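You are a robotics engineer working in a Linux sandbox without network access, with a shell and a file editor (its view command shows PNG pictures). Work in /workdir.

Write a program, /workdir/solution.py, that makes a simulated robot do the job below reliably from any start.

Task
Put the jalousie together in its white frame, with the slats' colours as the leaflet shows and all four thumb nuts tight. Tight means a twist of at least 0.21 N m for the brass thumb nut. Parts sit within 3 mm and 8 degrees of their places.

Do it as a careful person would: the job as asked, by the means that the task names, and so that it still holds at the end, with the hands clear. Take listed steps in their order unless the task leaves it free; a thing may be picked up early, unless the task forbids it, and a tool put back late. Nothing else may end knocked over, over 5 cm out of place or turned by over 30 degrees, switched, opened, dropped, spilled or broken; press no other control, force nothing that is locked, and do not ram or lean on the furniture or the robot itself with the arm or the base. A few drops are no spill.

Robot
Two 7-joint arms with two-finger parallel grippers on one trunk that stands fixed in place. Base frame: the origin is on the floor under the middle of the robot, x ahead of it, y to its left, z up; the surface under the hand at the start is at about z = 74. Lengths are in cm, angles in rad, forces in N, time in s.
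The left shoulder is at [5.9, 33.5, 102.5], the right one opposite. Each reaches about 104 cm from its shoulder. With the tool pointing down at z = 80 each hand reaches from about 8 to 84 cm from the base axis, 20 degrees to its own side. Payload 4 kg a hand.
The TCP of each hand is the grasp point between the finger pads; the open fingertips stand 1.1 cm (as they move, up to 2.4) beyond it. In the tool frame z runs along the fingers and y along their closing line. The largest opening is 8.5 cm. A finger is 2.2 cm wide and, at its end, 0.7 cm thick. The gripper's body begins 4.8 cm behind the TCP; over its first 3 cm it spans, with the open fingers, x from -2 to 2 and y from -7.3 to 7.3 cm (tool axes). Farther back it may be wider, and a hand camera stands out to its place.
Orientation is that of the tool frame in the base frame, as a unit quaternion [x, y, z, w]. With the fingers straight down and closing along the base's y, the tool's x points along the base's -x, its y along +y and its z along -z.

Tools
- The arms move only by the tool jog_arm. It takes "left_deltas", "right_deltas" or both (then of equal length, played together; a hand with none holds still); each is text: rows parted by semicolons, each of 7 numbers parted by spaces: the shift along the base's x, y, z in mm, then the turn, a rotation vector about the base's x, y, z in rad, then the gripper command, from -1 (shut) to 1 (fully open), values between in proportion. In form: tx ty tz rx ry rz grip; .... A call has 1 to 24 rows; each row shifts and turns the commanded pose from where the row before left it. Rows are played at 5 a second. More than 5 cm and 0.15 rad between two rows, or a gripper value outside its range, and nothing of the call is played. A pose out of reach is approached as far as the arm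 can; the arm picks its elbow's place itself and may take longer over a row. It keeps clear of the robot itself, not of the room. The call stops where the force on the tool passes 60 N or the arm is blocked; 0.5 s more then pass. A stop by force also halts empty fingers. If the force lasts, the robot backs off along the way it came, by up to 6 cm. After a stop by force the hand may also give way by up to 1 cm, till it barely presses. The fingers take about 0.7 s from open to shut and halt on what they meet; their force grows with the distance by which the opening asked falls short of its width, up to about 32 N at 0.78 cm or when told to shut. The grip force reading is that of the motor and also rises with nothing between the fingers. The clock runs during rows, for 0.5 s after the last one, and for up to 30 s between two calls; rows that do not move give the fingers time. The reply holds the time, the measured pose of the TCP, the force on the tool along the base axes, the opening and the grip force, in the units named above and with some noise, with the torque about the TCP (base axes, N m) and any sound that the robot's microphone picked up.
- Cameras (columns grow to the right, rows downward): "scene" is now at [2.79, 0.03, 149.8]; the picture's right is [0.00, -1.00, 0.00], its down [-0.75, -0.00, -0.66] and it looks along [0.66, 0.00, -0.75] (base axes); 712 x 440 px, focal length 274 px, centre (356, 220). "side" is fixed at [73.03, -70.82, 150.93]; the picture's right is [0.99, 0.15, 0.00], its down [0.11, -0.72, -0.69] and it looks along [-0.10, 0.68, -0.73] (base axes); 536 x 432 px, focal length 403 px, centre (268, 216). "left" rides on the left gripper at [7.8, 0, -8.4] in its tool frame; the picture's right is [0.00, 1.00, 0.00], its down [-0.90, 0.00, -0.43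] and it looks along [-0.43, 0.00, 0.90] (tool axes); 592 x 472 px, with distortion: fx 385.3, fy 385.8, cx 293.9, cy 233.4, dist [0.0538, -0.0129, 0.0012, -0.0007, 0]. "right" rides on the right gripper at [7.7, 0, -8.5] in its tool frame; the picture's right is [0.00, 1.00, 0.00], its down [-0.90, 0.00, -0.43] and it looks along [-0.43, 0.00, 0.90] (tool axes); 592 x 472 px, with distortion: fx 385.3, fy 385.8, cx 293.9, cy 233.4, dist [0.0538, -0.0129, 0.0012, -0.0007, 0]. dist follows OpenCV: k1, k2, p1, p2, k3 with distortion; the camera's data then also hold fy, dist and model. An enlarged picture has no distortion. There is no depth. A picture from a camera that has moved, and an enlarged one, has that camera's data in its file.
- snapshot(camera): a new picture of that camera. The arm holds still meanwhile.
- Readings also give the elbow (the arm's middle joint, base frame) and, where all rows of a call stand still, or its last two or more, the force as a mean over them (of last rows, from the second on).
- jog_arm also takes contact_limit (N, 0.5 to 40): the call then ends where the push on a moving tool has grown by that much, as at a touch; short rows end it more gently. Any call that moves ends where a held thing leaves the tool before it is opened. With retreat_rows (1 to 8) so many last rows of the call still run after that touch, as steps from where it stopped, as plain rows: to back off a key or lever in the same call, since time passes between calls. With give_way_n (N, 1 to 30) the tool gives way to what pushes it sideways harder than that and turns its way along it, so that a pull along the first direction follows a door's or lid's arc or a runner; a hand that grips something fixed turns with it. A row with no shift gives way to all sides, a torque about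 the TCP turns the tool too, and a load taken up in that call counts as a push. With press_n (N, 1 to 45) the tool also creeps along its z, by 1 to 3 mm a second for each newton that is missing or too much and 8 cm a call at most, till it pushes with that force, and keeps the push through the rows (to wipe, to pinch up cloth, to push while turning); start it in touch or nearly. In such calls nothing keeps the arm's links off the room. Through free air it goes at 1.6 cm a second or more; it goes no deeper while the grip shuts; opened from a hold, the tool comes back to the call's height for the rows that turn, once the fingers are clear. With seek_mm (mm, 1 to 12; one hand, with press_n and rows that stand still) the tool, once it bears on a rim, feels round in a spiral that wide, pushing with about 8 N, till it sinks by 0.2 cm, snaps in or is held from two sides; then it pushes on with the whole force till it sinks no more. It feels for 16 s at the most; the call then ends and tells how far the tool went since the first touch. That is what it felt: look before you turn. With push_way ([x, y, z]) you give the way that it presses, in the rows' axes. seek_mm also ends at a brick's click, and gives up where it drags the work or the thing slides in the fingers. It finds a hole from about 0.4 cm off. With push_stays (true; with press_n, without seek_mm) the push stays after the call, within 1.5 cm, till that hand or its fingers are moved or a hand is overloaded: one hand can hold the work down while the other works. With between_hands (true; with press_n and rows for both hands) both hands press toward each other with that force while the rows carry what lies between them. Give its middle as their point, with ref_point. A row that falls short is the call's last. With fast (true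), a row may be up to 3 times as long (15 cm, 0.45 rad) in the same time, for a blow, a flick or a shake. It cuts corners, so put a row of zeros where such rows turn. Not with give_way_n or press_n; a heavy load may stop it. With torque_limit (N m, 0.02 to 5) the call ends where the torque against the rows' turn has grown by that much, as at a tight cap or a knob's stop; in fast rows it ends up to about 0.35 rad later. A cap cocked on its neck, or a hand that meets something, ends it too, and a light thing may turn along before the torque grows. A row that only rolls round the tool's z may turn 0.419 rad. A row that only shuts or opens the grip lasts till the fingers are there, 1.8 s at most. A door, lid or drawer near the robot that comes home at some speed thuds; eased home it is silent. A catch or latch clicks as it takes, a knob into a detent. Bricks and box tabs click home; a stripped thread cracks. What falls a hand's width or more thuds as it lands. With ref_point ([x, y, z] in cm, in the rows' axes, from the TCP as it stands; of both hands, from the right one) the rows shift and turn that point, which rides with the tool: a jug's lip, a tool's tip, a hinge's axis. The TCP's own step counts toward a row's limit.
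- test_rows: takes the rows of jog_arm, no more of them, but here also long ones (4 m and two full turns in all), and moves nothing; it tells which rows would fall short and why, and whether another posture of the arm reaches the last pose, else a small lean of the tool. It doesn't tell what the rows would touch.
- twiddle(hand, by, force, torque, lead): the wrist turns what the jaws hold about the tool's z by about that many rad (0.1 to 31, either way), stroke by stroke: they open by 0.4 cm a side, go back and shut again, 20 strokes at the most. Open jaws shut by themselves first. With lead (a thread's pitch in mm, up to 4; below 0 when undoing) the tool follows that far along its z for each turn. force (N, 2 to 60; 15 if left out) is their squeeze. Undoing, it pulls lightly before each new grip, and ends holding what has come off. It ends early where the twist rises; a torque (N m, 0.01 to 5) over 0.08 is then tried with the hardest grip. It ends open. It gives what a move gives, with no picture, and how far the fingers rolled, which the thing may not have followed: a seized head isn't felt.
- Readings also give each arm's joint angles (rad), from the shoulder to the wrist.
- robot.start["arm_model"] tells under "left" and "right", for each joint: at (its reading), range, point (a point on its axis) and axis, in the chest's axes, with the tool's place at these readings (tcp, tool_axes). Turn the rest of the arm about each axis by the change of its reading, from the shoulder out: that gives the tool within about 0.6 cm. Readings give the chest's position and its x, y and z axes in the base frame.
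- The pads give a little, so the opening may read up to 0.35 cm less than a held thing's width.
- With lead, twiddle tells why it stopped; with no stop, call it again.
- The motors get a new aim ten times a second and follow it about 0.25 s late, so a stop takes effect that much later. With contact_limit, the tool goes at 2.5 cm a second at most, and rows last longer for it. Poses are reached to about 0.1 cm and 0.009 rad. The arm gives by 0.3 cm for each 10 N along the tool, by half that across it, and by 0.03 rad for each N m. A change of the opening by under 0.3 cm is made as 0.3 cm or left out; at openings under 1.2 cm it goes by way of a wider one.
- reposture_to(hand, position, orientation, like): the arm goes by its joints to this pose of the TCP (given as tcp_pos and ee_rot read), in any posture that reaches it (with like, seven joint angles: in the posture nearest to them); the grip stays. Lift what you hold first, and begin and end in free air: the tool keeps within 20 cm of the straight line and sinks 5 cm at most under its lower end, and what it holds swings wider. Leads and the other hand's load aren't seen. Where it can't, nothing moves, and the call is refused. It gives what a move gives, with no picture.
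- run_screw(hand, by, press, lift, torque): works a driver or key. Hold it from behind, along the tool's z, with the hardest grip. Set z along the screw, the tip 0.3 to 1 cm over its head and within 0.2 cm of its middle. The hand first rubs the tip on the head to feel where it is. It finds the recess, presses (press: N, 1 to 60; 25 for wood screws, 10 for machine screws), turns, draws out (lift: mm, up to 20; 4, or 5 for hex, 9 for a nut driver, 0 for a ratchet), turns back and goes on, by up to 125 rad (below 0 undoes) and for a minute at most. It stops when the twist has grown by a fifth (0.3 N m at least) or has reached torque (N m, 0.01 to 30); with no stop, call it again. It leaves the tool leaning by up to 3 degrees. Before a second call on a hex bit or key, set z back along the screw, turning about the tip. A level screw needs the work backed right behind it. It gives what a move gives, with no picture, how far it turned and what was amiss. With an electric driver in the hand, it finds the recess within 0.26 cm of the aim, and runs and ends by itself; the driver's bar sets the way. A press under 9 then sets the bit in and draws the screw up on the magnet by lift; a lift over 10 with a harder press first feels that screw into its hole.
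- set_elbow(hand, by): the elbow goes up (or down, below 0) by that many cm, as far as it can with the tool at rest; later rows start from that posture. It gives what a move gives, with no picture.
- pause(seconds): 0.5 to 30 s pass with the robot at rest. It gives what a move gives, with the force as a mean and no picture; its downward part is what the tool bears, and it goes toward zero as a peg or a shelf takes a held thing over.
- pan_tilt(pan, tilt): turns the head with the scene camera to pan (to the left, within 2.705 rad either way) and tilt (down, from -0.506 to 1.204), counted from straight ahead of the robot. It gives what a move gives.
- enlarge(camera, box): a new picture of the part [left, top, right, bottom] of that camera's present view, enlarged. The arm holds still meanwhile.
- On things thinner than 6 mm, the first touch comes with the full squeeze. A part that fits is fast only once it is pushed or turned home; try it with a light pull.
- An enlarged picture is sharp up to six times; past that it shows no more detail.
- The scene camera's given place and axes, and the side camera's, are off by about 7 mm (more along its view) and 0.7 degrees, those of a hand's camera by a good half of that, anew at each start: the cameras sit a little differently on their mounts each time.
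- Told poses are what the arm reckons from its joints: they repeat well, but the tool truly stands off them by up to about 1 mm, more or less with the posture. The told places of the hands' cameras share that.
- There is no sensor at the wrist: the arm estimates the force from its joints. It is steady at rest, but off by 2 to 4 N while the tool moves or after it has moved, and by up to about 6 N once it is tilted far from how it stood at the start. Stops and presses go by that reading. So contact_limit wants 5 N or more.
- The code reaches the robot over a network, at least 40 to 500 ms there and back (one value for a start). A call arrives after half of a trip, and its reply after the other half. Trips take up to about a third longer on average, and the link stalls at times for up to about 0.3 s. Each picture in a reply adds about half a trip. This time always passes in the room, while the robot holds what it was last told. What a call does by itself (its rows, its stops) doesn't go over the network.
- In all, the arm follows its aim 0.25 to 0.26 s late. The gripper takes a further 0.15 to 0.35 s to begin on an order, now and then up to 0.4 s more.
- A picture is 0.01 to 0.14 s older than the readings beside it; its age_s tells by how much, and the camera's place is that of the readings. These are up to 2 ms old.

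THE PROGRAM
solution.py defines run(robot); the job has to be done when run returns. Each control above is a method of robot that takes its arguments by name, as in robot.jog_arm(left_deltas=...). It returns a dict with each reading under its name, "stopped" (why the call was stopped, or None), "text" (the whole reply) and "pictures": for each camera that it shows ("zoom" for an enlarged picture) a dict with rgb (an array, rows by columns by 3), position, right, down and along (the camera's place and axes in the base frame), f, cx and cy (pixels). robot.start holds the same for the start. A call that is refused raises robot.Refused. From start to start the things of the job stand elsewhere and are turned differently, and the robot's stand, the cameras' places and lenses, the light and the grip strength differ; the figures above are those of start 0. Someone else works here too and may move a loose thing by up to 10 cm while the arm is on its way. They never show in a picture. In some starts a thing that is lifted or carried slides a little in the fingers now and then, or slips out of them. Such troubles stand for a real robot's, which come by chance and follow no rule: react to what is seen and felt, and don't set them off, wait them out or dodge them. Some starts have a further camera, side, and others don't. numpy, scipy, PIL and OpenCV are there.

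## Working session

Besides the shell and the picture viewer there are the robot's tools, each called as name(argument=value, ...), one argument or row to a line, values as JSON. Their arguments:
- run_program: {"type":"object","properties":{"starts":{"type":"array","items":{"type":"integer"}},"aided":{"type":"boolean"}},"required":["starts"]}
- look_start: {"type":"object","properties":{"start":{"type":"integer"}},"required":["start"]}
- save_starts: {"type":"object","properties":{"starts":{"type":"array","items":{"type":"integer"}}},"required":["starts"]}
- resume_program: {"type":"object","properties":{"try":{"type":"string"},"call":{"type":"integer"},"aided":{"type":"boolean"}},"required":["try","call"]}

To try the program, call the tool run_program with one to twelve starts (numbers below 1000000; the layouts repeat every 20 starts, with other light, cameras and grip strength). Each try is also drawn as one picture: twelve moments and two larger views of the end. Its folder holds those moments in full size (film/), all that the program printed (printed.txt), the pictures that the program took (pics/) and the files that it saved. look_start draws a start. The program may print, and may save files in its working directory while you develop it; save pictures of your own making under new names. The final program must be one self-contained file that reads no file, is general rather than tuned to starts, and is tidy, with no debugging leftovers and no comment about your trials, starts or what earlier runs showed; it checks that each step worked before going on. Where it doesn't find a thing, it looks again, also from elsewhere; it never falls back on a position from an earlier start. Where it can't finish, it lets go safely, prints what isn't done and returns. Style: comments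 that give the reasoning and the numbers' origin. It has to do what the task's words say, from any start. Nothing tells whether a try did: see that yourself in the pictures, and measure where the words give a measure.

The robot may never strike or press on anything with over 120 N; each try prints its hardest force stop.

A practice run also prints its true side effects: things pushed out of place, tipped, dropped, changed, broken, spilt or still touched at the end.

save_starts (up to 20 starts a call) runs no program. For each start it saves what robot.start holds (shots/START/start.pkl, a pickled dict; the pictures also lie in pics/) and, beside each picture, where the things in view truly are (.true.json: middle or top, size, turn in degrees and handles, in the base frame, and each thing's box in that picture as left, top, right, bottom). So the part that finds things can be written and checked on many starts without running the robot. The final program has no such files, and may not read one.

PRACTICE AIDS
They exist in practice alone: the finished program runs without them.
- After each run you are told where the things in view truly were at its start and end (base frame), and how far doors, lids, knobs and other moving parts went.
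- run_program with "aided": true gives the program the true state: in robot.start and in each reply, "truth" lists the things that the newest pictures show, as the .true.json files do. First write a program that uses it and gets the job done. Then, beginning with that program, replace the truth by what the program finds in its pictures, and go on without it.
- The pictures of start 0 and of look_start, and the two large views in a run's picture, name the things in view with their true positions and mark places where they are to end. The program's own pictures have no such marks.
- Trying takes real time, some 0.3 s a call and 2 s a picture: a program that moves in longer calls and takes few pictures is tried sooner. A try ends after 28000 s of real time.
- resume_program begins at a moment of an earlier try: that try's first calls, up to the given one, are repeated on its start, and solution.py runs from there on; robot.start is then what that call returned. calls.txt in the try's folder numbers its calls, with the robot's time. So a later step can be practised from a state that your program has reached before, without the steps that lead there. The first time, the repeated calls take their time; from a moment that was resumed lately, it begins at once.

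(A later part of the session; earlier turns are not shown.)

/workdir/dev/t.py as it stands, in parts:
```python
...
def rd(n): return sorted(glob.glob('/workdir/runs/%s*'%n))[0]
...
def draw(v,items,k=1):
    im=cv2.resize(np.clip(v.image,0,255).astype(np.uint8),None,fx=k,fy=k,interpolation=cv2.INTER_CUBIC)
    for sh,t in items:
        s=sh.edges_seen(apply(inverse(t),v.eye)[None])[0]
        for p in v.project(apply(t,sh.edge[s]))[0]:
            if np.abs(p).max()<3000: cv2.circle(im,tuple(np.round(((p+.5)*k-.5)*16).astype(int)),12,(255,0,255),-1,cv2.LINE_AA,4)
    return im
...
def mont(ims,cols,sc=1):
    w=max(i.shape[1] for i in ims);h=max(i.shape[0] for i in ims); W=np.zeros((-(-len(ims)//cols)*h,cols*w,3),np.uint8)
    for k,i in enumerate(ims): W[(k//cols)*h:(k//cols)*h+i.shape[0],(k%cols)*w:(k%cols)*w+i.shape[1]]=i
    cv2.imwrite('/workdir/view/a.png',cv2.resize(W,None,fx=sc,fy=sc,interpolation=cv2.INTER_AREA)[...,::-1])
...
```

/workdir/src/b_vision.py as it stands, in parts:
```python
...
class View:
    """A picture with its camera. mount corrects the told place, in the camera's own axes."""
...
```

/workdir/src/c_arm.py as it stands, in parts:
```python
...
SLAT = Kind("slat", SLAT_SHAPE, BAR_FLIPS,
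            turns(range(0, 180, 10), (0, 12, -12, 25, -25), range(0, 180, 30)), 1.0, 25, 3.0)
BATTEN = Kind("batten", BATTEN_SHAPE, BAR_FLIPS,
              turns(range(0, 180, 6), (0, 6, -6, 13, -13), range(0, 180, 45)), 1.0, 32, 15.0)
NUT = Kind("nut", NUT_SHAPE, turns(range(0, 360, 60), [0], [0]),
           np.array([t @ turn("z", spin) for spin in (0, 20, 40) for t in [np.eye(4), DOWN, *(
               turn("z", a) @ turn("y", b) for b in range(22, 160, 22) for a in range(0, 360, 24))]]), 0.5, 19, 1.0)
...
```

run_program(
  starts=[1,0,19],
  aided=true,
)

```text
start 1: the program ran to its end; ended at 1027 s after 632 calls; force stops 0; side effects: none; picture: runs/013_start1/film.png
truly, at the start (base frame, cm): jalousie slat middle [65.5, 32.7, 76.8], turned -90.0 degrees; jalousie slat middle [65.5, 21.9, 76.8], turned -90.0 degrees; jalousie slat middle [65.5, 30.0, 76.8], turned -90.0 degrees; jalousie slat middle [65.5, 19.2, 76.8], turned -90.0 degrees; jalousie slat middle [65.5, 27.2, 76.8], turned -90.0 degrees; jalousie slat middle [65.5, 16.4, 76.8], turned -90.0 degrees; jalousie slat middle [65.5, 24.6, 76.8], turned -90.0 degrees; jalousie slat middle [65.5, 13.8, 76.8], turned -90.0 degrees; cover batten middle [62.2, -27.0, 76.3], turned 0.0 degrees; cover batten middle [62.2, -32.8, 76.3], turned 0.0 degrees; brass thumb nut middle [48.4, -37.4, 74.9], turned -176.0 degrees; brass thumb nut middle [46.5, -46.4, 74.9], turned 152.0 degrees; brass thumb nut middle [60.0, -47.4, 74.9], turned 87.0 degrees; brass thumb nut middle [62.7, -40.2, 75.7], turned 25.0 degrees; jalousie frame middle [64.0, -5.5, 77.3], turned -90.0 degrees; jalousie leaflet middle [86.9, 15.7, 87.3], turned -90.0 degrees
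truly, at the end (base frame, cm): jalousie slat middle [46.4, -21.5, 76.0], turned -180.0 degrees; jalousie slat middle [65.5, 21.9, 76.8], turned -90.0 degrees; jalousie slat middle [48.9, -5.5, 76.0], turned -179.0 degrees; jalousie slat middle [65.5, 19.2, 76.8], turned -90.0 degrees; jalousie slat middle [64.1, -6.9, 76.3], turned 90.0 degrees; jalousie slat middle [64.1, -9.6, 76.3], turned -90.0 degrees; jalousie slat middle [64.0, -12.3, 76.3], turned 90.0 degrees; jalousie slat middle [64.1, -15.0, 76.3], turned -90.0 degrees; cover batten middle [62.2, -27.0, 76.3], turned 0.0 degrees; cover batten middle [62.2, -32.8, 76.3], turned 0.0 degrees; brass thumb nut middle [48.4, -37.4, 74.9], turned -176.0 degrees; brass thumb nut middle [46.5, -46.4, 74.9], turned 152.0 degrees; brass thumb nut middle [60.0, -47.4, 74.9], turned 87.0 degrees; brass thumb nut middle [62.7, -40.2, 75.7], turned 25.0 degrees; trigger stick middle [53.0, -67.3, 80.7], turned -90.0 degrees; lever rest middle [53.0, -62.2, 78.3], turned -90.0 degrees
slat 4: the slat isn't home
slat 4: the slat has moved
slat 4: the slat isn't home
slat 4: the slat doesn't go in
slat 4: the slat doesn't go in
slat 4: the slat doesn't go in
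slat 4: the slat doesn't go in
slat 4: the slat doesn't go in
FAILED slat 4
NOT DONE t 1026.6 pics 95

start 0: the program ran to its end; ended at 2301 s after 1152 calls; force stops 0; side effects: none; picture: runs/013_start0/film.png
truly, at the start (base frame, cm): jalousie slat middle [75.5, 37.7, 76.8], turned -90.0 degrees; jalousie slat middle [75.5, 26.9, 76.8], turned -90.0 degrees; jalousie slat middle [75.5, 35.0, 76.8], turned -90.0 degrees; jalousie slat middle [75.5, 24.1, 76.8], turned -90.0 degrees; jalousie slat middle [75.5, 32.2, 76.8], turned -90.0 degrees; jalousie slat middle [75.5, 21.4, 76.8], turned -90.0 degrees; jalousie slat middle [75.5, 29.6, 76.8], turned -90.0 degrees; jalousie slat middle [75.5, 18.8, 76.8], turned -90.0 degrees; cover batten middle [72.2, -22.0, 76.3], turned 0.0 degrees; cover batten middle [72.2, -27.8, 76.3], turned 0.0 degrees; brass thumb nut middle [58.8, 4.9, 74.9], turned 52.0 degrees; brass thumb nut middle [67.0, -39.7, 75.2], turned 26.0 degrees; brass thumb nut middle [72.5, -41.4, 74.9], turned -28.0 degrees; brass thumb nut middle [74.7, -32.9, 75.7], turned 105.0 degrees; jalousie frame middle [74.0, -0.5, 77.3], turned -90.0 degrees; peg cap middle [63.0, -47.7, 75.8], turned -90.0 degrees
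truly, at the end (base frame, cm): jalousie slat middle [69.4, 11.8, 77.5], turned 106.0 degrees; jalousie slat middle [71.7, 4.1, 77.1], turned 106.0 degrees; jalousie slat middle [70.9, 6.6, 77.3], turned 106.0 degrees; jalousie slat middle [73.1, -1.1, 76.8], turned 106.0 degrees; jalousie slat middle [72.5, 1.5, 77.0], turned 106.0 degrees; jalousie slat middle [70.2, 9.2, 77.4], turned 106.0 degrees; jalousie slat middle [73.9, -3.7, 76.7], turned 106.0 degrees; jalousie slat middle [74.7, -6.3, 76.5], turned 106.0 degrees; cover batten middle [72.2, -22.0, 76.3], turned 0.0 degrees; cover batten middle [72.2, -27.8, 76.3], turned 0.0 degrees; brass thumb nut middle [58.8, 4.9, 74.9], turned 52.0 degrees; brass thumb nut middle [67.0, -39.7, 75.2], turned 26.0 degrees; brass thumb nut middle [72.5, -41.4, 74.9], turned -28.0 degrees; brass thumb nut middle [74.7, -32.9, 75.7], turned 105.0 degrees; trigger stick middle [63.0, -62.3, 80.7], turned -90.0 degrees; lever rest middle [63.0, -57.2, 78.3], turned -90.0 degrees
slat 2: the right arm stopped short (None)
while putting a part aside: the right arm stopped short (None)
slat 3: a slat slipped out of the left hand
slat 3: a slat slipped out of the right hand
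slat 3: the right arm stopped short (None)
while putting a part aside: the right arm stopped short (None)
slat 7: the right arm stopped short (None)
while putting a part aside: the right arm stopped short (None)
slat 8: the slat isn't home
slat 8: the slat lies where no grip fits
slat 8: a slat slipped out of the right hand
slat 8: a teal slat isn't to be found
slat 8: a teal slat isn't to be found
slat 8: the slat lies where no grip fits
slat 8: a teal slat isn't to be found
slat 8: no clear way for the right arm
FAILED slat 8
NOT DONE t 2299.7 pics 267

start 19: the program ran to its end; ended at 993 s after 525 calls; force stops 0; side effects: none; picture: runs/013_start19/film.png
truly, at the start (base frame, cm): jalousie slat middle [55.5, 32.6, 76.8], turned -90.0 degrees; jalousie slat middle [55.5, 21.8, 76.8], turned -90.0 degrees; jalousie slat middle [55.5, 29.9, 76.8], turned -90.0 degrees; jalousie slat middle [55.5, 19.1, 76.8], turned -90.0 degrees; jalousie slat middle [55.5, 27.2, 76.8], turned -90.0 degrees; jalousie slat middle [55.5, 16.4, 76.8], turned -90.0 degrees; jalousie slat middle [55.5, 24.5, 76.8], turned -90.0 degrees; jalousie slat middle [55.5, 13.7, 76.8], turned -90.0 degrees; cover batten middle [52.2, -27.0, 76.3], turned 0.0 degrees; cover batten middle [52.2, -32.8, 76.3], turned 0.0 degrees; brass thumb nut middle [41.4, -13.3, 74.9], turned 68.0 degrees; brass thumb nut middle [38.0, -40.1, 74.9], turned -175.0 degrees; brass thumb nut middle [47.9, -42.8, 75.7], turned 135.0 degrees; brass thumb nut middle [55.8, -37.6, 75.7], turned -37.0 degrees; jalousie frame middle [54.0, -5.5, 77.3], turned -90.0 degrees; jalousie leaflet middle [76.9, 15.7, 87.3], turned -90.0 degrees
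truly, at the end (base frame, cm): jalousie slat middle [55.5, 32.6, 76.8], turned -90.0 degrees; jalousie slat middle [55.5, 21.7, 76.8], turned -90.0 degrees; jalousie slat middle [54.0, -12.3, 76.3], turned 90.0 degrees; jalousie slat middle [55.5, 19.1, 76.8], turned -90.0 degrees; jalousie slat middle [55.5, 27.2, 76.8], turned -90.0 degrees; jalousie slat middle [54.0, -15.0, 76.3], turned -90.0 degrees; jalousie slat middle [55.5, 24.5, 76.8], turned -90.0 degrees; jalousie slat middle [55.5, 13.7, 76.8], turned -90.0 degrees; cover batten middle [52.2, -27.0, 76.3], turned 0.0 degrees; cover batten middle [52.2, -32.8, 76.3], turned 0.0 degrees; brass thumb nut middle [41.4, -13.3, 74.9], turned 68.0 degrees; brass thumb nut middle [38.0, -40.1, 74.9], turned -175.0 degrees; brass thumb nut middle [47.9, -42.8, 75.7], turned 135.0 degrees; brass thumb nut middle [55.8, -37.6, 75.7], turned -37.0 degrees; trigger stick middle [43.0, -67.3, 80.7], turned -90.0 degrees; lever rest middle [43.0, -62.2, 78.3], turned -90.0 degrees
slat 1: the slat isn't where it was
slat 1: the jaws missed the slat
slat 1: the slat isn't where it was
slat 3: the slat isn't where it was
slat 3: the slat isn't where it was
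slat 3: the slat isn't where it was
slat 3: the slat isn't where it was
slat 3: the slat isn't where it was
slat 3: the slat isn't where it was
slat 3: the slat has moved
slat 3: the slat lies where no grip fits
FAILED slat 3
NOT DONE t 992.2 pics 156
```

```bash
cd /workdir; grep -n "STEP\|TROUBLE" runs/013_start1/log.txt; awk '$1>285 && $1<520' runs/013_start1/log.txt | grep -v "plan slat" | cut -c1-190 | head -70
```

```text
1:   0.0 STEP 0 finding the kit call 0
32: 106.3 STEP 1 slat 1 call 45
46: 150.5 STEP 2 slat 2 call 66
69: 227.4 STEP 3 slat 3 call 105
89: 274.1 STEP 4 slat 4 call 133
112: 349.1 TROUBLE the slat isn't home
125: 390.6 TROUBLE the slat has moved
149: 461.2 TROUBLE the slat isn't home
182: 569.0 TROUBLE the slat doesn't go in
210: 666.1 TROUBLE the slat doesn't go in
237: 773.4 TROUBLE the slat doesn't go in
272: 896.9 TROUBLE the slat doesn't go in
299:1003.7 TROUBLE the slat doesn't go in
 286.2   detect slat [65.47 27.24 76.73][0.2 0.1 0. ] (52, [38], [0.95, 1.0]) 0.3s TRUE [65.5, 27.2, 76.8] yaw -90.0 tilt 0 err [-0.03  0.04 -0.07]
 293.8   feel left short -0.03 err [-0.02 -0.05 -0.04  0.35  0.19 -0.3 ] F [ 0.8 -2.6  2.7] q [ 0.1  0.8 -0.   1.6  0.1  0.5 -0.2] 
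 295.3   held left gap 0.6 33.3 TRUE [65.5, 27.2, 76.8] yaw -90.0 tilt 1 err [-0.03  0.02 -0.07]
 297.2   feel left short -0.03 err [-0.01 -0.03  0.03  0.04 -0.11 -0.09] F [ 0.4 -0.9 -1.2] q [ 0.1  0.7 -0.   1.6  0.1  0.6 -0.2] TRUE [65.5, 27.3, 79.1] yaw -90.0 tilt 1 err [-0.05 -0.06 -
 305.9   feel left short 0.12 err [ 0.   -0.08  0.12  0.05  0.02  0.1 ] F [0.9 0.2 3.7] q [ 0.3  0.9 -0.6  1.5  0.4  0.7  0.6] TRUE [48.9, -5.7, 76.0] yaw -180.0 tilt 0 err [ 0.04  0.07 -0.0
 320.3   detect slat [48.84 -5.77 75.96][-0.4  0.1 89.7] (53, [39], [0.89, 1.0]) 0.4s TRUE [48.9, -5.7, 76.0] yaw 180.0 tilt 0 err [-0.06 -0.07 -0.04]
 327.9   feel right short 0.02 err [-0.07  0.    0.02 -0.16 -0.18 -0.11] F [ 0.8 -1.5  1.5] q [ 0.3  0.8 -0.4  1.7  0.4  0.7  0.7] 
 329.2   held right gap 0.6 33.3 TRUE [48.8, -5.7, 76.0] yaw 180.0 tilt 1 err [-0.01 -0.07 -0.04]
 330.7   feel right short 0.02 err [ 0.04 -0.03 -0.02 -0.3   0.03  0.04] F [ 0.2 -1.3 -1.1] q [ 0.3  0.8 -0.4  1.7  0.4  0.7  0.7] TRUE [48.9, -5.7, 77.1] yaw 180.0 tilt 1 err [-0.01 -0.06 -
 336.9   register [ 0.03  0.03  0.02  0.06 -0.2   0.08] (54, [40], [0.94, 0.72])
 336.9   register [ 0.02  0.04 -0.   -0.02  0.    0.02] (55, [41], [0.96, 0.93])
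 336.9   gauge [-0.01 -0.16  0.13 -0.13  0.38 -0.06] (56, [40, 41], [0.9, 0.95]) TRUE [64.0, -10.7, 81.6] yaw 90.0 tilt 34 err [-0.09 -0.14  0.02]
 345.1   feel right short -0.06 err [-0.02  0.07 -0.02  0.17  0.26 -0.02] F [ 2.  -0.6  0.3] q [-0.2  1.  -0.5  1.4 -0.4  0.7  0.2] TRUE [64.1, -8.4, 78.5] yaw 90.0 tilt 35 err [-0.19 -0.08 
 349.1   register [ 0.01  0.01  0.02  0.02 -0.26  0.04] (57, [42], [0.96, 0.8])
 349.1   register [ 0.02  0.03 -0.01  0.04  0.01  0.05] (58, [43], [0.95, 0.94])
 349.1   detect slat [62.98 -6.94 76.16][33.3  0.3  0.1] (59, [42, 43], [0.75, 0.94]) 1.4s TRUE [64.0, -6.9, 76.3] yaw 90.0 tilt 35 err [-1.02 -0.04 -0.14]
 349.1   seat off 0.98
 349.1 TROUBLE the slat isn't home
 363.6   detect slat [63.26 -6.87 76.16][34.   0.3  0.3] (60, [45], [0.94, 0.93]) 0.4s TRUE [64.0, -6.9, 76.3] yaw 90.0 tilt 35 err [-0.74  0.03 -0.14]
 371.2   feel right short 0.23 err [ 0.04  0.04  0.26  0.14 -0.07 -0.16] F [0.8 0.6 2.5] q [ 0.1  1.  -0.3  1.3 -0.2  0.9 -0.1] 
 372.5   held right gap 0.72 34.9 TRUE [64.0, -6.8, 76.3] yaw 90.0 tilt 34 err [-0.74 -0.28 -0.23]
 376.0   feel right short -0.04 err [ 0.06 -0.14 -0.01 -0.54 -0.3   0.24] F [ 1.2 -0.2 -0.4] q [ 0.1  0.9 -0.2  1.3 -0.2  1.  -0.1] TRUE [63.7, -9.4, 81.6] yaw 90.0 tilt 27 err [-0.33 -0.28 
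 384.5   STOP stopped in row 10 (right hand): the force on the tool changed by as much as was asked; the commanded pose now 
 384.5   feel right short 0.33 err [ 0.06  0.09  0.33  0.51 -0.04  0.43] F [ 0.4 -1.3  0.3] q [ 0.3  0.8 -0.4  1.6  0.4  0.8  0.7] TRUE [48.9, -4.7, 76.0] yaw -180.0 tilt 2 err [ 0.1  -0.73 
 390.6   detect slat [48.82 -4.81 75.95][-0.4 -0.1 90.4] (61, [46], [0.88, 0.94]) 0.4s TRUE [48.9, -4.8, 76.0] yaw -180.0 tilt 0 err [-0.08 -0.01 -0.05]
 390.6 TROUBLE the slat has moved
 403.4   detect slat [48.87 -4.79 76.13][ 0.2 -0.2 90.5] (62, [48, 49], [0.73, 0.9]) 3.6s TRUE [48.9, -4.8, 76.0] yaw -180.0 tilt 0 err [-0.03  0.01  0.13]
 411.5   detect slat [48.79 -4.66 76.12][ 0.4  0.  90.5] (63, [50], [0.97, 1.0]) 0.4s TRUE [48.9, -4.8, 76.0] yaw -180.0 tilt 0 err [-0.11  0.14  0.12]
 419.1   feel right short -0.03 err [-0.02  0.06 -0.02 -0.09  0.1   0.1 ] F [ 0.1 -1.5 -0.7] q [ 0.1  0.9 -0.8  1.6  0.8  0.9  0.4] 
 420.4   held right gap 0.6 33.5 TRUE [48.8, -4.8, 76.0] yaw -180.0 tilt 1 err [-0.02  0.14  0.12]
 421.9   feel right short -0.01 err [-0.01  0.01  0.01  0.35  0.18 -0.08] F [ 0.9 -0.3 -2.9] q [ 0.   0.9 -0.9  1.6  0.8  0.9  0.4] TRUE [48.9, -4.9, 77.2] yaw -180.0 tilt 1 err [-0.07  0.19
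 427.6   register [-0.03 -0.02 -0.03  0.26 -0.04  0.17] (64, [51], [0.94, 0.7])
 427.6   register [-0.02 -0.04 -0.02  0.04  0.01  0.07] (65, [52], [0.96, 0.92])
 427.6   gauge [-0.23 -0.02 -0.03 -0.52  0.27 -0.08] (66, [51, 52], [0.79, 0.95]) TRUE [63.8, -10.4, 81.3] yaw 90.0 tilt 34 err [-0.09 -0.07  0.11]
 434.7   STOP stopped in row 6 (right hand): the force on the tool changed by as much as was asked; the commanded pose now l
 434.7   feel right short 1.68 err [ 0.01 -0.94  1.4  -0.23 -0.15 -0.03] F [ 1.6  0.2 -0.5] q [-0.4  1.1 -0.9  1.4  0.2  0.7 -0.2] TRUE [64.1, -9.5, 80.0] yaw 90.0 tilt 35 err [-0.14 -0.    
 441.1   STOP stopped in row 6 (right hand): the force on the tool changed by as much as was asked; the commanded pose now l
 441.1   feel right short 1.51 err [-0.06 -0.84  1.26 -0.11 -0.19 -0.28] F [ 0.8 -0.4 -0.8] q [-0.4  1.1 -0.9  1.4  0.2  0.7 -0.2] TRUE [64.0, -9.4, 79.9] yaw 90.0 tilt 36 err [-0.1  -0.08  
 447.8   STOP stopped in row 7 (right hand): the force on the tool changed by as much as was asked; the commanded pose now l
 447.8   feel right short 1.56 err [ 0.05 -0.87  1.29 -0.11 -0.11 -0.14] F [-0.8 -0.8 -0.9] q [-0.4  1.1 -0.9  1.4  0.2  0.7 -0.2] TRUE [64.1, -9.3, 79.9] yaw 90.0 tilt 35 err [-0.1  -0.05  
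 449.2   register [ 0.02 -0.01  0.02  0.06 -0.23  0.39] (67, [53], [0.91, 0.68])
 449.2   register [ 0.03 -0.01 -0.01  0.02 -0.11  0.41] (68, [54], [0.97, 0.93])
 449.2   gauge [ 0.07 -0.   -0.15 -0.7  -0.86 -1.06] (69, [53, 54], [0.81, 0.94]) TRUE [64.1, -9.9, 80.7] yaw 91.0 tilt 35 err [-0.11 -0.05 -0.06]
 457.2   feel right short -0.04 err [ 0.    0.04 -0.01 -0.12  0.3   0.08] F [ 0.4 -2.6 -1.4] q [-0.3  1.1 -0.9  1.4  0.2  0.7 -0.2] TRUE [64.1, -8.5, 78.7] yaw 91.0 tilt 36 err [-0.05 -0.04 
 461.2   register [-0.    0.04  0.    0.14 -0.12  0.46] (70, [55], [0.95, 0.8])
 461.2   register [ 0.02 -0.01 -0.    0.07 -0.04  0.4 ] (71, [56], [0.97, 0.94])
 461.2   detect slat [63.19 -6.91 76.18][34.1  0.1  0. ] (72, [55, 56], [0.89, 0.93]) 0.8s TRUE [64.0, -6.9, 76.3] yaw 90.0 tilt 35 err [-0.81 -0.01 -0.12]
 461.2   seat off 0.76
 461.2 TROUBLE the slat isn't home
 475.1   detect slat [65.38 29.94 76.73][0.1 0.  0. ] (73, [58], [0.93, 0.8]) 0.4s TRUE [65.5, 30.0, 76.8] yaw -90.0 tilt 0 err [-0.12 -0.06 -0.07]
 482.5   feel left short -0.02 err [ 0.01  0.04 -0.02 -0.25 -0.34 -0.03] F [0.7 1.1 3.7] q [ 0.   0.9 -0.1  1.2  0.1  1.  -0.1] 
 483.9   held left gap 0.6 33.0 TRUE [65.5, 30.0, 76.8] yaw -90.0 tilt 1 err [-0.12 -0.04 -0.07]
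 485.8   feel left short -0.07 err [ 0.   -0.02  0.06  0.24  0.11  0.06] F [ 1.5 -0.7 -1.1] q [ 0.   0.9 -0.1  1.2  0.1  1.  -0.1] TRUE [65.4, 29.9, 79.2] yaw -90.0 tilt 0 err [-0.05  0.02 -
 494.2   feel left short 0.09 err [ 0.03 -0.02  0.09  0.02 -0.16 -0.06] F [-0.6  0.4  5.7] q [ 0.5  0.9 -0.5  1.3  0.5  1.   0.5] TRUE [48.9, -5.7, 76.0] yaw -180.0 tilt 0 err [ 0.08  0.12 -
 508.4   detect slat [48.87 -5.85 75.96][ 0.1 -0.2 90. ] (74, [59], [0.97, 1.0]) 0.3s TRUE [48.9, -5.7, 76.0] yaw -180.0 tilt 0 err [-0.03 -0.15 -0.04]
 515.8   feel right short 0.04 err [ 0.03 -0.06  0.04  0.13  0.09 -0.02] F [ 0.8 -2.   1.1] q [ 0.2  0.8 -0.4  1.7  0.3  0.7  0.8] 
 517.3   held right gap 0.6 33.7 TRUE [48.9, -5.7, 76.0] yaw 180.0 tilt 1 err [-0.01 -0.15 -0.04]
 518.8   feel right short -0.01 err [-0.01  0.03  0.01  0.09  0.06 -0.04] F [-0.2 -0.2 -1.3] q [ 0.2  0.8 -0.4  1.7  0.3  0.7  0.8] TRUE [48.8, -5.6, 77.1] yaw 180.0 tilt 1 err [-0.01 -0.17 
```

```bash
cd /workdir && grep -E "STEP|TROUBLE|STOP|SOUND|SWING|CANNOT|NOT ARR|Error|seat|END" runs/013_start0/log.txt | cut -c1-200 | head -70
```

```text
   0.0 STEP 0 finding the kit call 0
 121.6 STEP 1 slat 1 call 46
 214.6   seat off 0.26
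 224.9   seat off 0.16
 224.9 STEP 2 slat 2 call 88
 291.3   NOT ARRIVED right [58.89 23.4  91.07][179.3 -15.7  89.4] [59.16 23.57 93.97][179.7 -15.3  89.5] [ 0.73  1.31 -0.42  0.04  0.23  1.6   0.79]
 291.3 TROUBLE the right arm stopped short (None)
 294.6   NOT ARRIVED right [58.76 23.34 92.21][179.2 -15.9  89.4] [58.88 23.4  93.97][179.3 -15.7  89.4] [ 0.73  1.29 -0.41  0.04  0.22  1.61  0.78]
 305.9   STOP stopped in row 23 (right hand): the force on the tool changed by as much as was asked; the commanded pose now 
 373.1   STOP stopped in row 8 (right hand): the force on the tool changed by as much as was asked; the commanded pose now l
 381.2   STOP stopped in row 7 (right hand): the force on the tool changed by as much as was asked; the commanded pose now l
 389.2   STOP stopped in row 8 (right hand): the force on the tool changed by as much as was asked; the commanded pose now l
 399.6   STOP stopped in row 8 (right hand): the force on the tool changed by as much as was asked; the commanded pose now l
 413.7   seat off 0.15
 413.7 STEP 3 slat 3 call 176
 440.8   STOP stopped in row 6 (left hand): the held thing left the tool; the commanded pose is now the measured one
 440.8 TROUBLE a slat slipped out of the left hand
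 523.6   STOP stopped in row 4 (right hand): the held thing left the tool; the commanded pose is now the measured one
 523.6 TROUBLE a slat slipped out of the right hand
 573.8   NOT ARRIVED right [59.07 23.28 89.01][-179.6  -15.5   88.9] [59.39 23.37 93.97][-179.4  -15.1   88.8] [ 0.73  1.33 -0.43  0.05  0.23  1.58  0.79]
 573.8 TROUBLE the right arm stopped short (None)
 577.4   NOT ARRIVED right [58.9  23.16 91.15][179.9 -15.7  89. ] [59.08 23.28 93.97][-179.6  -15.5   88.9] [ 0.73  1.32 -0.39  0.02  0.19  1.61  0.78]
 588.2   STOP stopped in row 21 (right hand): the force on the tool changed by as much as was asked; the commanded pose now 
 678.0   seat off 0.11
 678.0 STEP 4 slat 4 call 289
 764.9   seat off 0.15
 764.9 STEP 5 slat 5 call 329
 803.2   STOP stopped in row 9 (left hand): the force on the tool changed by as much as was asked; the commanded pose now li
 851.5   seat off 0.10
 851.5 STEP 6 slat 6 call 369
 940.6   seat off 0.11
 940.6 STEP 7 slat 7 call 409
 989.0   NOT ARRIVED right [58.88 22.88 91.97][-179.9  -15.6   88.4] [59.1  22.97 93.97][-179.7  -15.4   88.6] [ 0.73  1.3  -0.44  0.04  0.24  1.61  0.77]
 989.0 TROUBLE the right arm stopped short (None)
 992.1   NOT ARRIVED right [58.8  22.7  93.15][179.7 -15.8  88.5] [58.88 22.88 93.97][-179.9  -15.6   88.4] [ 0.73  1.28 -0.41  0.04  0.21  1.63  0.77]
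1004.1   STOP stopped in row 24 (right hand): the force on the tool changed by as much as was asked; the commanded pose now 
1077.4   seat off 0.16
1077.4 STEP 8 slat 8 call 465
1116.5   STOP stopped in row 5 (left hand): the force on the tool changed by as much as was asked; the commanded pose now li
1179.2   seat off 0.76
1179.2 TROUBLE the slat isn't home
1191.2 TROUBLE the slat lies where no grip fits
1237.0   STOP stopped in row 7 (right hand): the held thing left the tool; the commanded pose is now the measured one
1237.0 TROUBLE a slat slipped out of the right hand
1451.6 TROUBLE a teal slat isn't to be found
1658.3 TROUBLE a teal slat isn't to be found
1843.0 TROUBLE the slat lies where no grip fits
2079.6 TROUBLE a teal slat isn't to be found
2290.3   SWING right [65.77 11.71 93.97][136.9 -19.   32.9] [ 1.    1.3   0.57  0.23  0.26  1.59 -0.39]
2290.3 TROUBLE no clear way for the right arm
2299.7 END call 890
```

View /workdir/runs/013_start0/film.png

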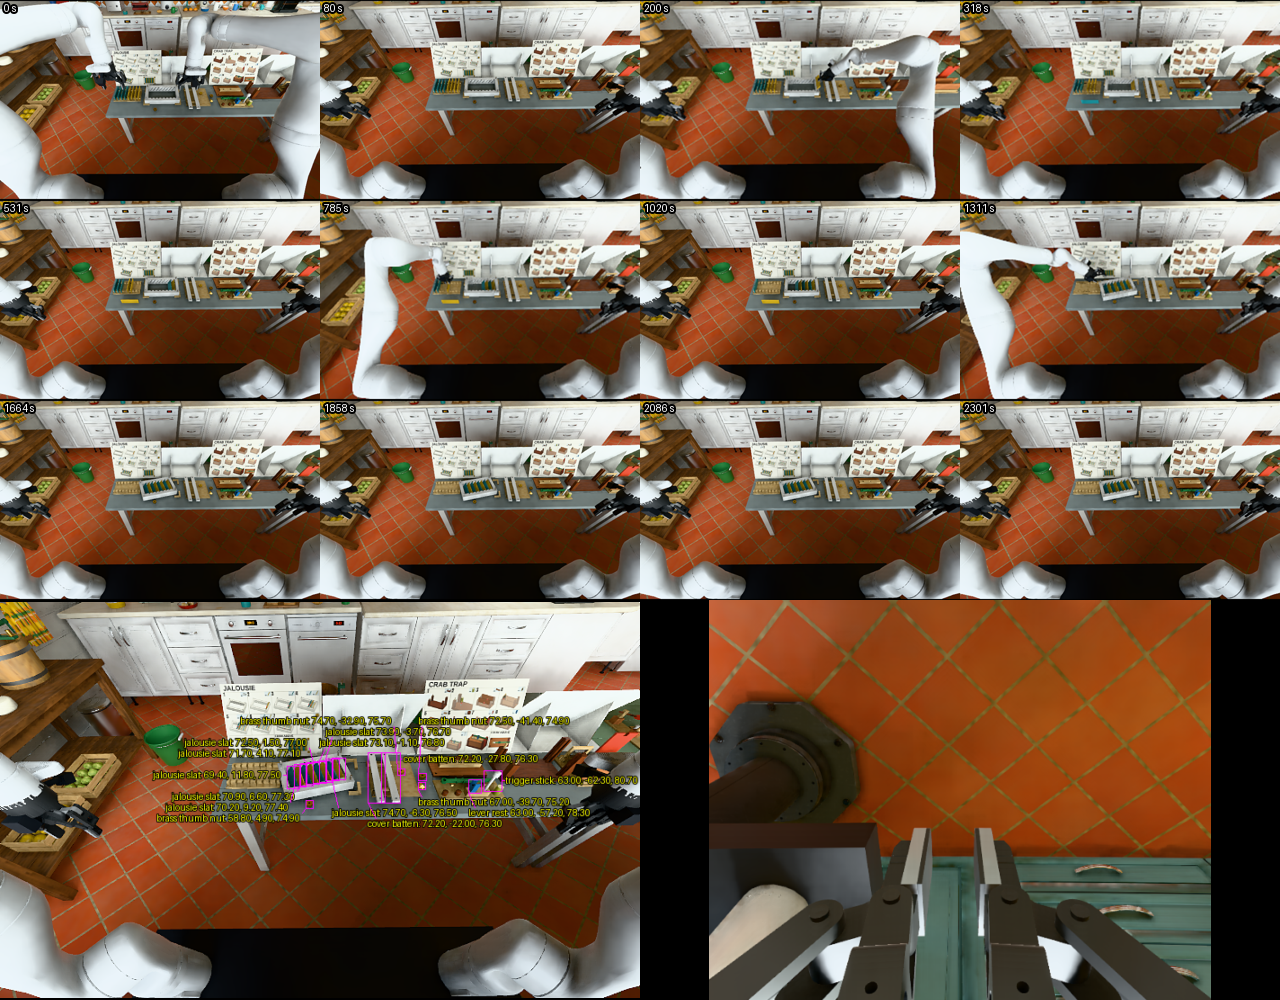

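```bash
cd /workdir && awk '$1>260 && $1<680' runs/013_start0/log.txt | grep -v "register\|None$" | sed 's/ q \[[^]]*\]//; s/err \[[^]]*\] F/F/' | cut -c1-160 | head -90
```

```text
 263.4   plan slat [59.1 23.6 76. ] 0.0s right cost 2.6 w 0.6 grip [-0.32  0.    3.18][ -0. -15.   0.] skew 0 goal [74.   -8.8  78.66][35.   0.  -0.1]
 275.9   detect slat [59.03 23.79 75.96][-0.  -0.1 89.6] (42, [30], [0.93, 1.0]) 0.3s TRUE [59.1, 23.7, 76.0] yaw 180.0 tilt 0 err [-0.07  0.09 -0.04]
 284.8   feel right short -0.06 F [1.7 1.7 1.4] 
 286.4   held right gap 0.6 30.5 TRUE [59.0, 23.7, 76.0] yaw 180.0 tilt 1 err [-0.02  0.09 -0.04]
 288.2   feel right short -0.05 F [2.  1.2 0.8] TRUE [59.1, 23.8, 77.3] yaw 179.0 tilt 1 err [-0.07  0.07 -0.01]
 291.3   NOT ARRIVED right [58.89 23.4  91.07][179.3 -15.7  89.4] [59.16 23.57 93.97][179.7 -15.3  89.5] [ 0.73  1.31 -0.42  0.04  0.23  1.6   0.79]
 291.3 TROUBLE the right arm stopped short (None)
 293.3   feel right short 0.04 F [-0.4  1.3  0.3] TRUE [58.8, 23.6, 89.1] yaw 179.0 tilt 1 err [ 0.02  0.07 -0.01]
 294.6   NOT ARRIVED right [58.76 23.34 92.21][179.2 -15.9  89.4] [58.88 23.4  93.97][179.3 -15.7  89.4] [ 0.73  1.29 -0.41  0.04  0.22  1.61  0.78]
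 305.9   STOP stopped in row 23 (right hand): the force on the tool changed by as much as was asked; the commanded pose now 
 305.9   feel right short 3.16 F [1.4 0.3 3.5] TRUE [58.8, 23.5, 76.0] yaw 179.0 tilt 0 err [ 0.01  0.12 -0.02]
 328.6   detect slat [58.84 23.6  75.98][ 0.5 -0.4 89. ] (43, [32, 33], [0.76, 0.95]) 3.9s TRUE [58.8, 23.5, 76.0] yaw 179.0 tilt 0 err [ 0.04  0.1  -0.02]
 328.6   plan slat [58.8 23.6 76. ] 0.0s right cost 3.4 w 0.6 grip [-0.32  0.    3.18][ -0. -15.   0.] skew 0 goal [74.   -8.8  78.66][35.   0.  -0.1]
 344.8   detect slat [58.83 23.58 75.97][ 0.5 -0.5 89.1] (44, [34], [0.97, 1.0]) 0.4s TRUE [58.8, 23.5, 76.0] yaw 179.0 tilt 0 err [ 0.03  0.08 -0.03]
 353.6   feel right short -0.00 F [1.  2.1 0.4] 
 355.3   held right gap 0.6 30.3 TRUE [58.9, 23.5, 76.0] yaw 179.0 tilt 1 err [-0.08  0.08 -0.03]
 357.1   feel right short 0.03 F [1.9 2.  0.8] TRUE [58.8, 23.5, 77.2] yaw 180.0 tilt 1 err [ 0.    0.09 -0.01]
 364.3   gauge [-0.13  0.1   0.04 -0.39  0.4  -0.1 ] (47, [35, 36], [0.83, 1.0]) TRUE [74.1, -10.8, 81.4] yaw 90.0 tilt 35 err [-0.04  0.06  0.07]
 373.1   STOP stopped in row 8 (right hand): the force on the tool changed by as much as was asked; the commanded pose now l
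 373.1   feel right short 1.42 F [0.3 1.8 3.8] TRUE [74.2, -9.7, 79.9] yaw 90.0 tilt 36 err [-0.06  0.11 -0.04]
 381.2   STOP stopped in row 7 (right hand): the force on the tool changed by as much as was asked; the commanded pose now l
 381.2   feel right short 1.36 F [-0.6  1.6  2.3] TRUE [74.1, -9.8, 79.8] yaw 90.0 tilt 36 err [-0.07  0.17  0.02]
 389.2   STOP stopped in row 8 (right hand): the force on the tool changed by as much as was asked; the commanded pose now l
 389.2   feel right short 1.35 F [-0.9  1.3  2.8] TRUE [74.2, -9.6, 79.8] yaw 91.0 tilt 36 err [-0.14  0.15  0.01]
 390.8   gauge [ 0.01 -0.02 -0.   -0.28 -1.82 -1.59] (50, [37, 38], [0.9, 1.0]) TRUE [74.1, -10.4, 80.8] yaw 90.0 tilt 36 err [-0.06  0.04 -0.05]
 399.6   STOP stopped in row 8 (right hand): the force on the tool changed by as much as was asked; the commanded pose now l
 399.6   feel right short 1.43 F [-0.1 -0.1  2.4] TRUE [74.4, -9.7, 79.8] yaw 91.0 tilt 36 err [-0.14  0.04  0.04]
 408.6   feel right short -0.08 F [0.6 2.4 4.8] TRUE [74.0, -8.9, 78.6] yaw 91.0 tilt 36 err [-0.14  0.13  0.02]
 413.7   detect slat [74.1  -7.17 76.18][34.4 -0.1 -0. ] (53, [39, 40], [0.75, 1.0]) 1.5s TRUE [74.0, -7.3, 76.3] yaw 90.0 tilt 35 err [ 0.1   0.13 -0.12]
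 413.7   seat off 0.15
 413.7 STEP 3 slat 3 call 176
 413.7   plan slat [59.  -8.4 76. ] 0.0s right cost 0.7 w 0.6 grip [-0.32  0.    3.18][ -0. -15.   0.] skew 0 goal [74.   -6.1  78.66][35.   0.  -0.1]
 413.7   plan slat [ 57.5 -12.4  76. ] 0.0s right cost 0.8 w 0.6 grip [-0.32  0.    3.18][ -0. -15.   0.] skew 0 goal [74.   -6.1  78.66][35.   0.  -0.1]
 413.7   plan slat [75.5 21.4 76.6] 0.2s left cost 0.7 w 0.6 grip [-0.32  0.    3.18][ -0. -15.   0.] skew 0 goal [59.   -8.39 75.97][  0.    0.  -90.1]
 428.5   detect slat [75.53 21.49 76.56][-0.4 -0.1 -0. ] (54, [41], [1.0, 0.9]) 0.3s TRUE [75.5, 21.5, 76.8] yaw -90.0 tilt 0 err [ 0.03 -0.01 -0.24]
 437.2   feel left short 0.02 F [-1.7 -0.1 -0.5] 
 439.0   held left gap 0.6 30.5 TRUE [75.5, 21.5, 76.8] yaw -90.0 tilt 1 err [ 0.03 -0.03 -0.24]
 440.8   STOP stopped in row 6 (left hand): the held thing left the tool; the commanded pose is now the measured one
 440.8 TROUBLE a slat slipped out of the left hand
 448.6   blobs slat 43 [[75.0, 22.0, 77.0]]
 458.9   detect slat [75.32 21.63 76.62][ 5.3  0.  -0.1] (55, [44, 45], [0.84, 0.98]) 7.8s TRUE [75.4, 21.4, 76.8] yaw -90.0 tilt 0 err [-0.08  0.23 -0.18]
 458.9   plan slat [59.  23.6 76. ] 0.0s right cost 2.6 w 0.6 grip [-0.32  0.    3.18][ -0. -15.   0.] skew 0 goal [74.   -6.1  78.66][35.   0.  -0.1]
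 458.9   plan slat [59.  19.6 76. ] 0.0s right cost 1.3 w 0.6 grip [-0.32  0.    3.18][ -0. -15.   0.] skew 0 goal [74.   -6.1  78.66][35.   0.  -0.1]
 458.9   plan slat [75.3 21.6 76.6] 0.1s left cost 1.1 w 0.6 grip [-0.32  0.    3.18][ -0. -15.   0.] skew 0 goal [59.04 23.61 75.97][  0.    0.  -90.1]
 470.8   detect slat [75.32 21.62 76.61][5.3 0.  0. ] (56, [46], [0.9, 1.0]) 0.2s TRUE [75.4, 21.4, 76.8] yaw -90.0 tilt 0 err [-0.08  0.22 -0.19]
 479.4   feel left short -0.00 F [-0.4  0.5  0.4] 
 480.9   held left gap 0.6 30.7 TRUE [75.4, 21.4, 76.8] yaw -90.0 tilt 4 err [-0.08 -0.02 -0.21]
 483.4   feel left short 0.00 F [-1.3 -0.3 -1.8] TRUE [75.4, 21.7, 79.9] yaw -90.0 tilt 5 err [-0.09 -0.01 -0.28]
 491.6   feel left short -0.01 F [-0.5  0.7  0.3] TRUE [59.1, 23.6, 76.0] yaw -180.0 tilt 0 err [-0.07 -0.08 -0.2 ]
 496.2   plan slat [59.  23.5 76. ] 0.0s right cost 2.6 w 0.6 grip [-0.32  0.    3.18][ -0. -15.   0.] skew 0 goal [74.   -6.1  78.66][35.   0.  -0.1]
 508.9   detect slat [59.   23.66 75.96][ 0.  -0.1 89.5] (57, [47], [0.97, 1.0]) 0.3s TRUE [59.0, 23.6, 76.0] yaw 180.0 tilt 0 err [ 0.    0.06 -0.04]
 517.6   feel right short 0.03 F [1.  1.5 0. ] 
 519.2   held right gap 0.6 30.6 TRUE [59.0, 23.6, 76.0] yaw 179.0 tilt 0 err [ 0.01  0.06 -0.04]
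 520.9   feel right short 0.05 F [0.1 2.1 1.7] TRUE [59.0, 23.5, 77.2] yaw 179.0 tilt 1 err [-0.02  0.05 -0.08]
 523.6   STOP stopped in row 4 (right hand): the held thing left the tool; the commanded pose is now the measured one
 523.6 TROUBLE a slat slipped out of the right hand
 531.1   blobs slat 49 [[59.0, 24.0, 76.0]]
 540.6   detect slat [59.21 23.78 75.87][-179.6   -0.5   89.1] (58, [50, 51], [0.78, 0.8]) 6.0s TRUE [59.2, 23.7, 76.0] yaw 179.0 tilt 0 err [ 0.01  0.08 -0.13]
 540.6   plan slat [59.2 23.8 75.9] 0.0s right cost 3.5 w 0.6 grip [-0.32  0.    3.18][ -0. -15.   0.] skew 0 goal [74.   -6.1  78.66][35.   0.  -0.1]
 558.9   detect slat [59.21 23.81 75.87][ 0.4 -0.5 89.1] (59, [52], [1.0, 1.0]) 0.3s TRUE [59.2, 23.7, 76.0] yaw 179.0 tilt 0 err [ 0.01  0.11 -0.13]
 567.8   feel right short -0.07 F [0.  2.2 1.4] 
 569.5   held right gap 0.6 30.4 TRUE [59.2, 23.7, 76.0] yaw 179.0 tilt 1 err [ 0.02  0.11 -0.13]
 571.2   feel right short -0.01 F [0.5 2.4 1. ] TRUE [59.3, 23.6, 77.3] yaw 179.0 tilt 1 err [-0.02  0.08 -0.12]
 573.8   NOT ARRIVED right [59.07 23.28 89.01][-179.6  -15.5   88.9] [59.39 23.37 93.97][-179.4  -15.1   88.8] [ 0.73  1.33 -0.43  0.05  0.23  1.58  0.79]
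 573.8 TROUBLE the right arm stopped short (None)
 575.7   feel right short -0.02 F [0.4 0.8 0.2] TRUE [59.1, 23.4, 87.3] yaw 179.0 tilt 0 err [-0.05  0.08 -0.18]
 577.4   NOT ARRIVED right [58.9  23.16 91.15][179.9 -15.7  89. ] [59.08 23.28 93.97][-179.6  -15.5   88.9] [ 0.73  1.32 -0.39  0.02  0.19  1.61  0.78]
 588.2   STOP stopped in row 21 (right hand): the force on the tool changed by as much as was asked; the commanded pose now 
 588.2   feel right short 3.01 F [0.4 1.2 1.6] TRUE [59.0, 23.3, 76.0] yaw 179.0 tilt 0 err [ 0.01  0.15 -0.13]
 601.9   plan slat [59.  -8.4 76. ] 0.0s right cost 0.7 w 0.6 grip [-0.32  0.    3.18][ -0. -15.   0.] skew 0 goal [74.   -6.1  78.66][35.   0.  -0.1]
 601.9   plan slat [ 57.5 -12.4  76. ] 0.0s right cost 0.8 w 0.6 grip [-0.32  0.    3.18][ -0. -15.   0.] skew 0 goal [74.   -6.1  78.66][35.   0.  -0.1]
 601.9   plan slat [75.5 24.1 76.6] 0.1s left cost 0.6 w 0.6 grip [-0.32  0.    3.18][ -0. -15.   0.] skew 0 goal [59.   -8.39 75.97][  0.    0.  -90.1]
 607.2   detect slat [75.52 24.2  76.57][-0.2 -0.   0. ] (60, [54], [0.97, 0.79]) 0.3s TRUE [75.5, 24.1, 76.8] yaw -90.0 tilt 0 err [ 0.02  0.1  -0.23]
 613.4   feel left short 0.01 F [-0.4  1.   0.7] 
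 615.0   held left gap 0.6 30.8 TRUE [75.5, 24.2, 76.8] yaw -90.0 tilt 1 err [ 0.02 -0.03 -0.23]
 617.4   feel left short -0.01 F [-2.7 -1.3 -0.4] TRUE [75.5, 24.3, 79.8] yaw -90.0 tilt 1 err [ 0.04 -0.01 -0.23]
 629.4   feel left short -0.01 F [-1.2 -0.7 -0.5] TRUE [59.1, -8.4, 76.0] yaw 180.0 tilt 1 err [-0.09 -0.05 -0.18]
 634.1   plan slat [59.  -8.5 76. ] 0.0s right cost 0.7 w 0.6 grip [-0.32  0.    3.18][ -0. -15.   0.] skew 0 goal [74.   -6.1  78.66][35.   0.  -0.1]
 645.5   detect slat [59.04 -8.28 75.97][ 0.  -0.1 89.5] (61, [55], [0.97, 1.0]) 0.4s TRUE [59.1, -8.4, 76.0] yaw 180.0 tilt 0 err [-0.06  0.12 -0.03]
 654.3   feel right short 0.02 F [1.2 2.4 1.3] 
 655.9   held right gap 0.6 30.4 TRUE [59.1, -8.4, 76.0] yaw 180.0 tilt 0 err [-0.08  0.12 -0.03]
 657.6   feel right short -0.03 F [0.3 2.3 1.4] TRUE [59.2, -8.5, 77.2] yaw 180.0 tilt 0 err [-0.05  0.11 -0.05]
 663.9   gauge [-0.19  0.03  0.11 -0.65  0.19 -0.52] (64, [56, 57], [0.88, 1.0]) TRUE [74.0, -8.1, 81.7] yaw 90.0 tilt 35 err [-0.15  0.1  -0.01]
 673.3   feel right short 0.12 F [0.8 1.4 2.6] TRUE [74.1, -6.2, 78.7] yaw 90.0 tilt 36 err [-0.14  0.02  0.07]
 678.0   detect slat [74.08 -4.46 76.21][34.8 -0.  -0.1] (67, [58, 59], [0.84, 0.96]) 0.7s TRUE [74.0, -4.6, 76.3] yaw 90.0 tilt 35 err [ 0.08  0.14 -0.09]
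 678.0   seat off 0.11
 678.0 STEP 4 slat 4 call 289
 678.0   plan slat [59.  -8.4 76. ] 0.0s right cost 0.7 w 0.6 grip [-0.32  0.    3.18][ -0. -15.   0.] skew 0 goal [74.01 -3.4  78.66][35.   0.  -0.1]
 678.0   plan slat [ 57.5 -12.4  76. ] 0.0s right cost 0.8 w 0.6 grip [-0.32  0.    3.18][ -0. -15.   0.] skew 0 goal [74.01 -3.4  78.66][35.   0.  -0.1]
 678.0   plan slat [75.6 32.3 76.6] 0.1s left cost 0.5 w 0.6 grip [-0.32  0.    3.18][ -0. -15.   0.] skew 0 goal [59.   -8.39 75.97][  0.    0.  -90.1]
```

```bash
cd /workdir && cat >> dev/t.py <<'EOF'
_P={}
def nth(run,n):
    if run not in _P: _P[run]=sorted([p for p in glob.glob(rd(run)+'/pics/*.png') if not os.path.basename(p).startswith('000_')],key=lambda p:int(os.path.basename(p).split('_')[0]))
    p=_P[run][n-1]; d=json.load(open(p[:-4]+'.json')); d['rgb']=cv2.imread(p)[...,::-1].copy(); d['name']=os.path.basename(p); return d
_F={}
def fits(run):
    if run not in _F: _F[run]=pickle.load(open(rd(run)+'/fits.pkl','rb'))
    return _F[run]
def fv(run,k):
    f=fits(run)[k]; vs=[]
    for n,p in f['views']:
        d=nth(run,n); v=View(d); v.pose=p; v.name=d['name']; vs.append(v)
    return vs,globals()[f['shape']],f['t']
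def state(run,name='end'):
    def dec(o):
        if isinstance(o,list): return [dec(x) for x in o]
        if isinstance(o,dict) and '_t' in o:
            x=object.__new__(globals()[o.pop('_t')]); x.__dict__.update(o)
            if isinstance(x,Part): x.kind={'slat':SLAT,'batten':BATTEN,'nut':NUT}[x.kind]
            if isinstance(x,View): x.image=x.image.astype(np.float32)
            return x
        if isinstance(o,dict): return {k:dec(v) for k,v in o.items()}
        return o
    d=dec(pickle.load(open(rd(run)+'/%s.pkl'%name,'rb'))); j=object.__new__(Job); j.__dict__.update(d['st']); j.link=object.__new__(Link); j.link.last=d['last']
    j.arms=[]
    for a in d['arms']: x=object.__new__(Arm); x.__dict__.update(a); x.link=j.link; j.arms.append(x)
    j.left,j.right=j.arms; return j
def showfit(run,ks,k=1,cols=2):
    ims=[]
    for i in ks:
        vs,sh,t=fv(run,i); ims+=[draw(v,[(sh,t)],k) for v in vs]
    mont(ims,cols)
EOF
ls runs/013_start0/pics | wc -l; python3 -c "
exec(open('dev/t.py').read())
showfit('013_start0',[47,53])
print([v.name for v in fv('013_start0',47)[0]])"
```

```text
542
['209_right.png', '210_zoom.png']
```

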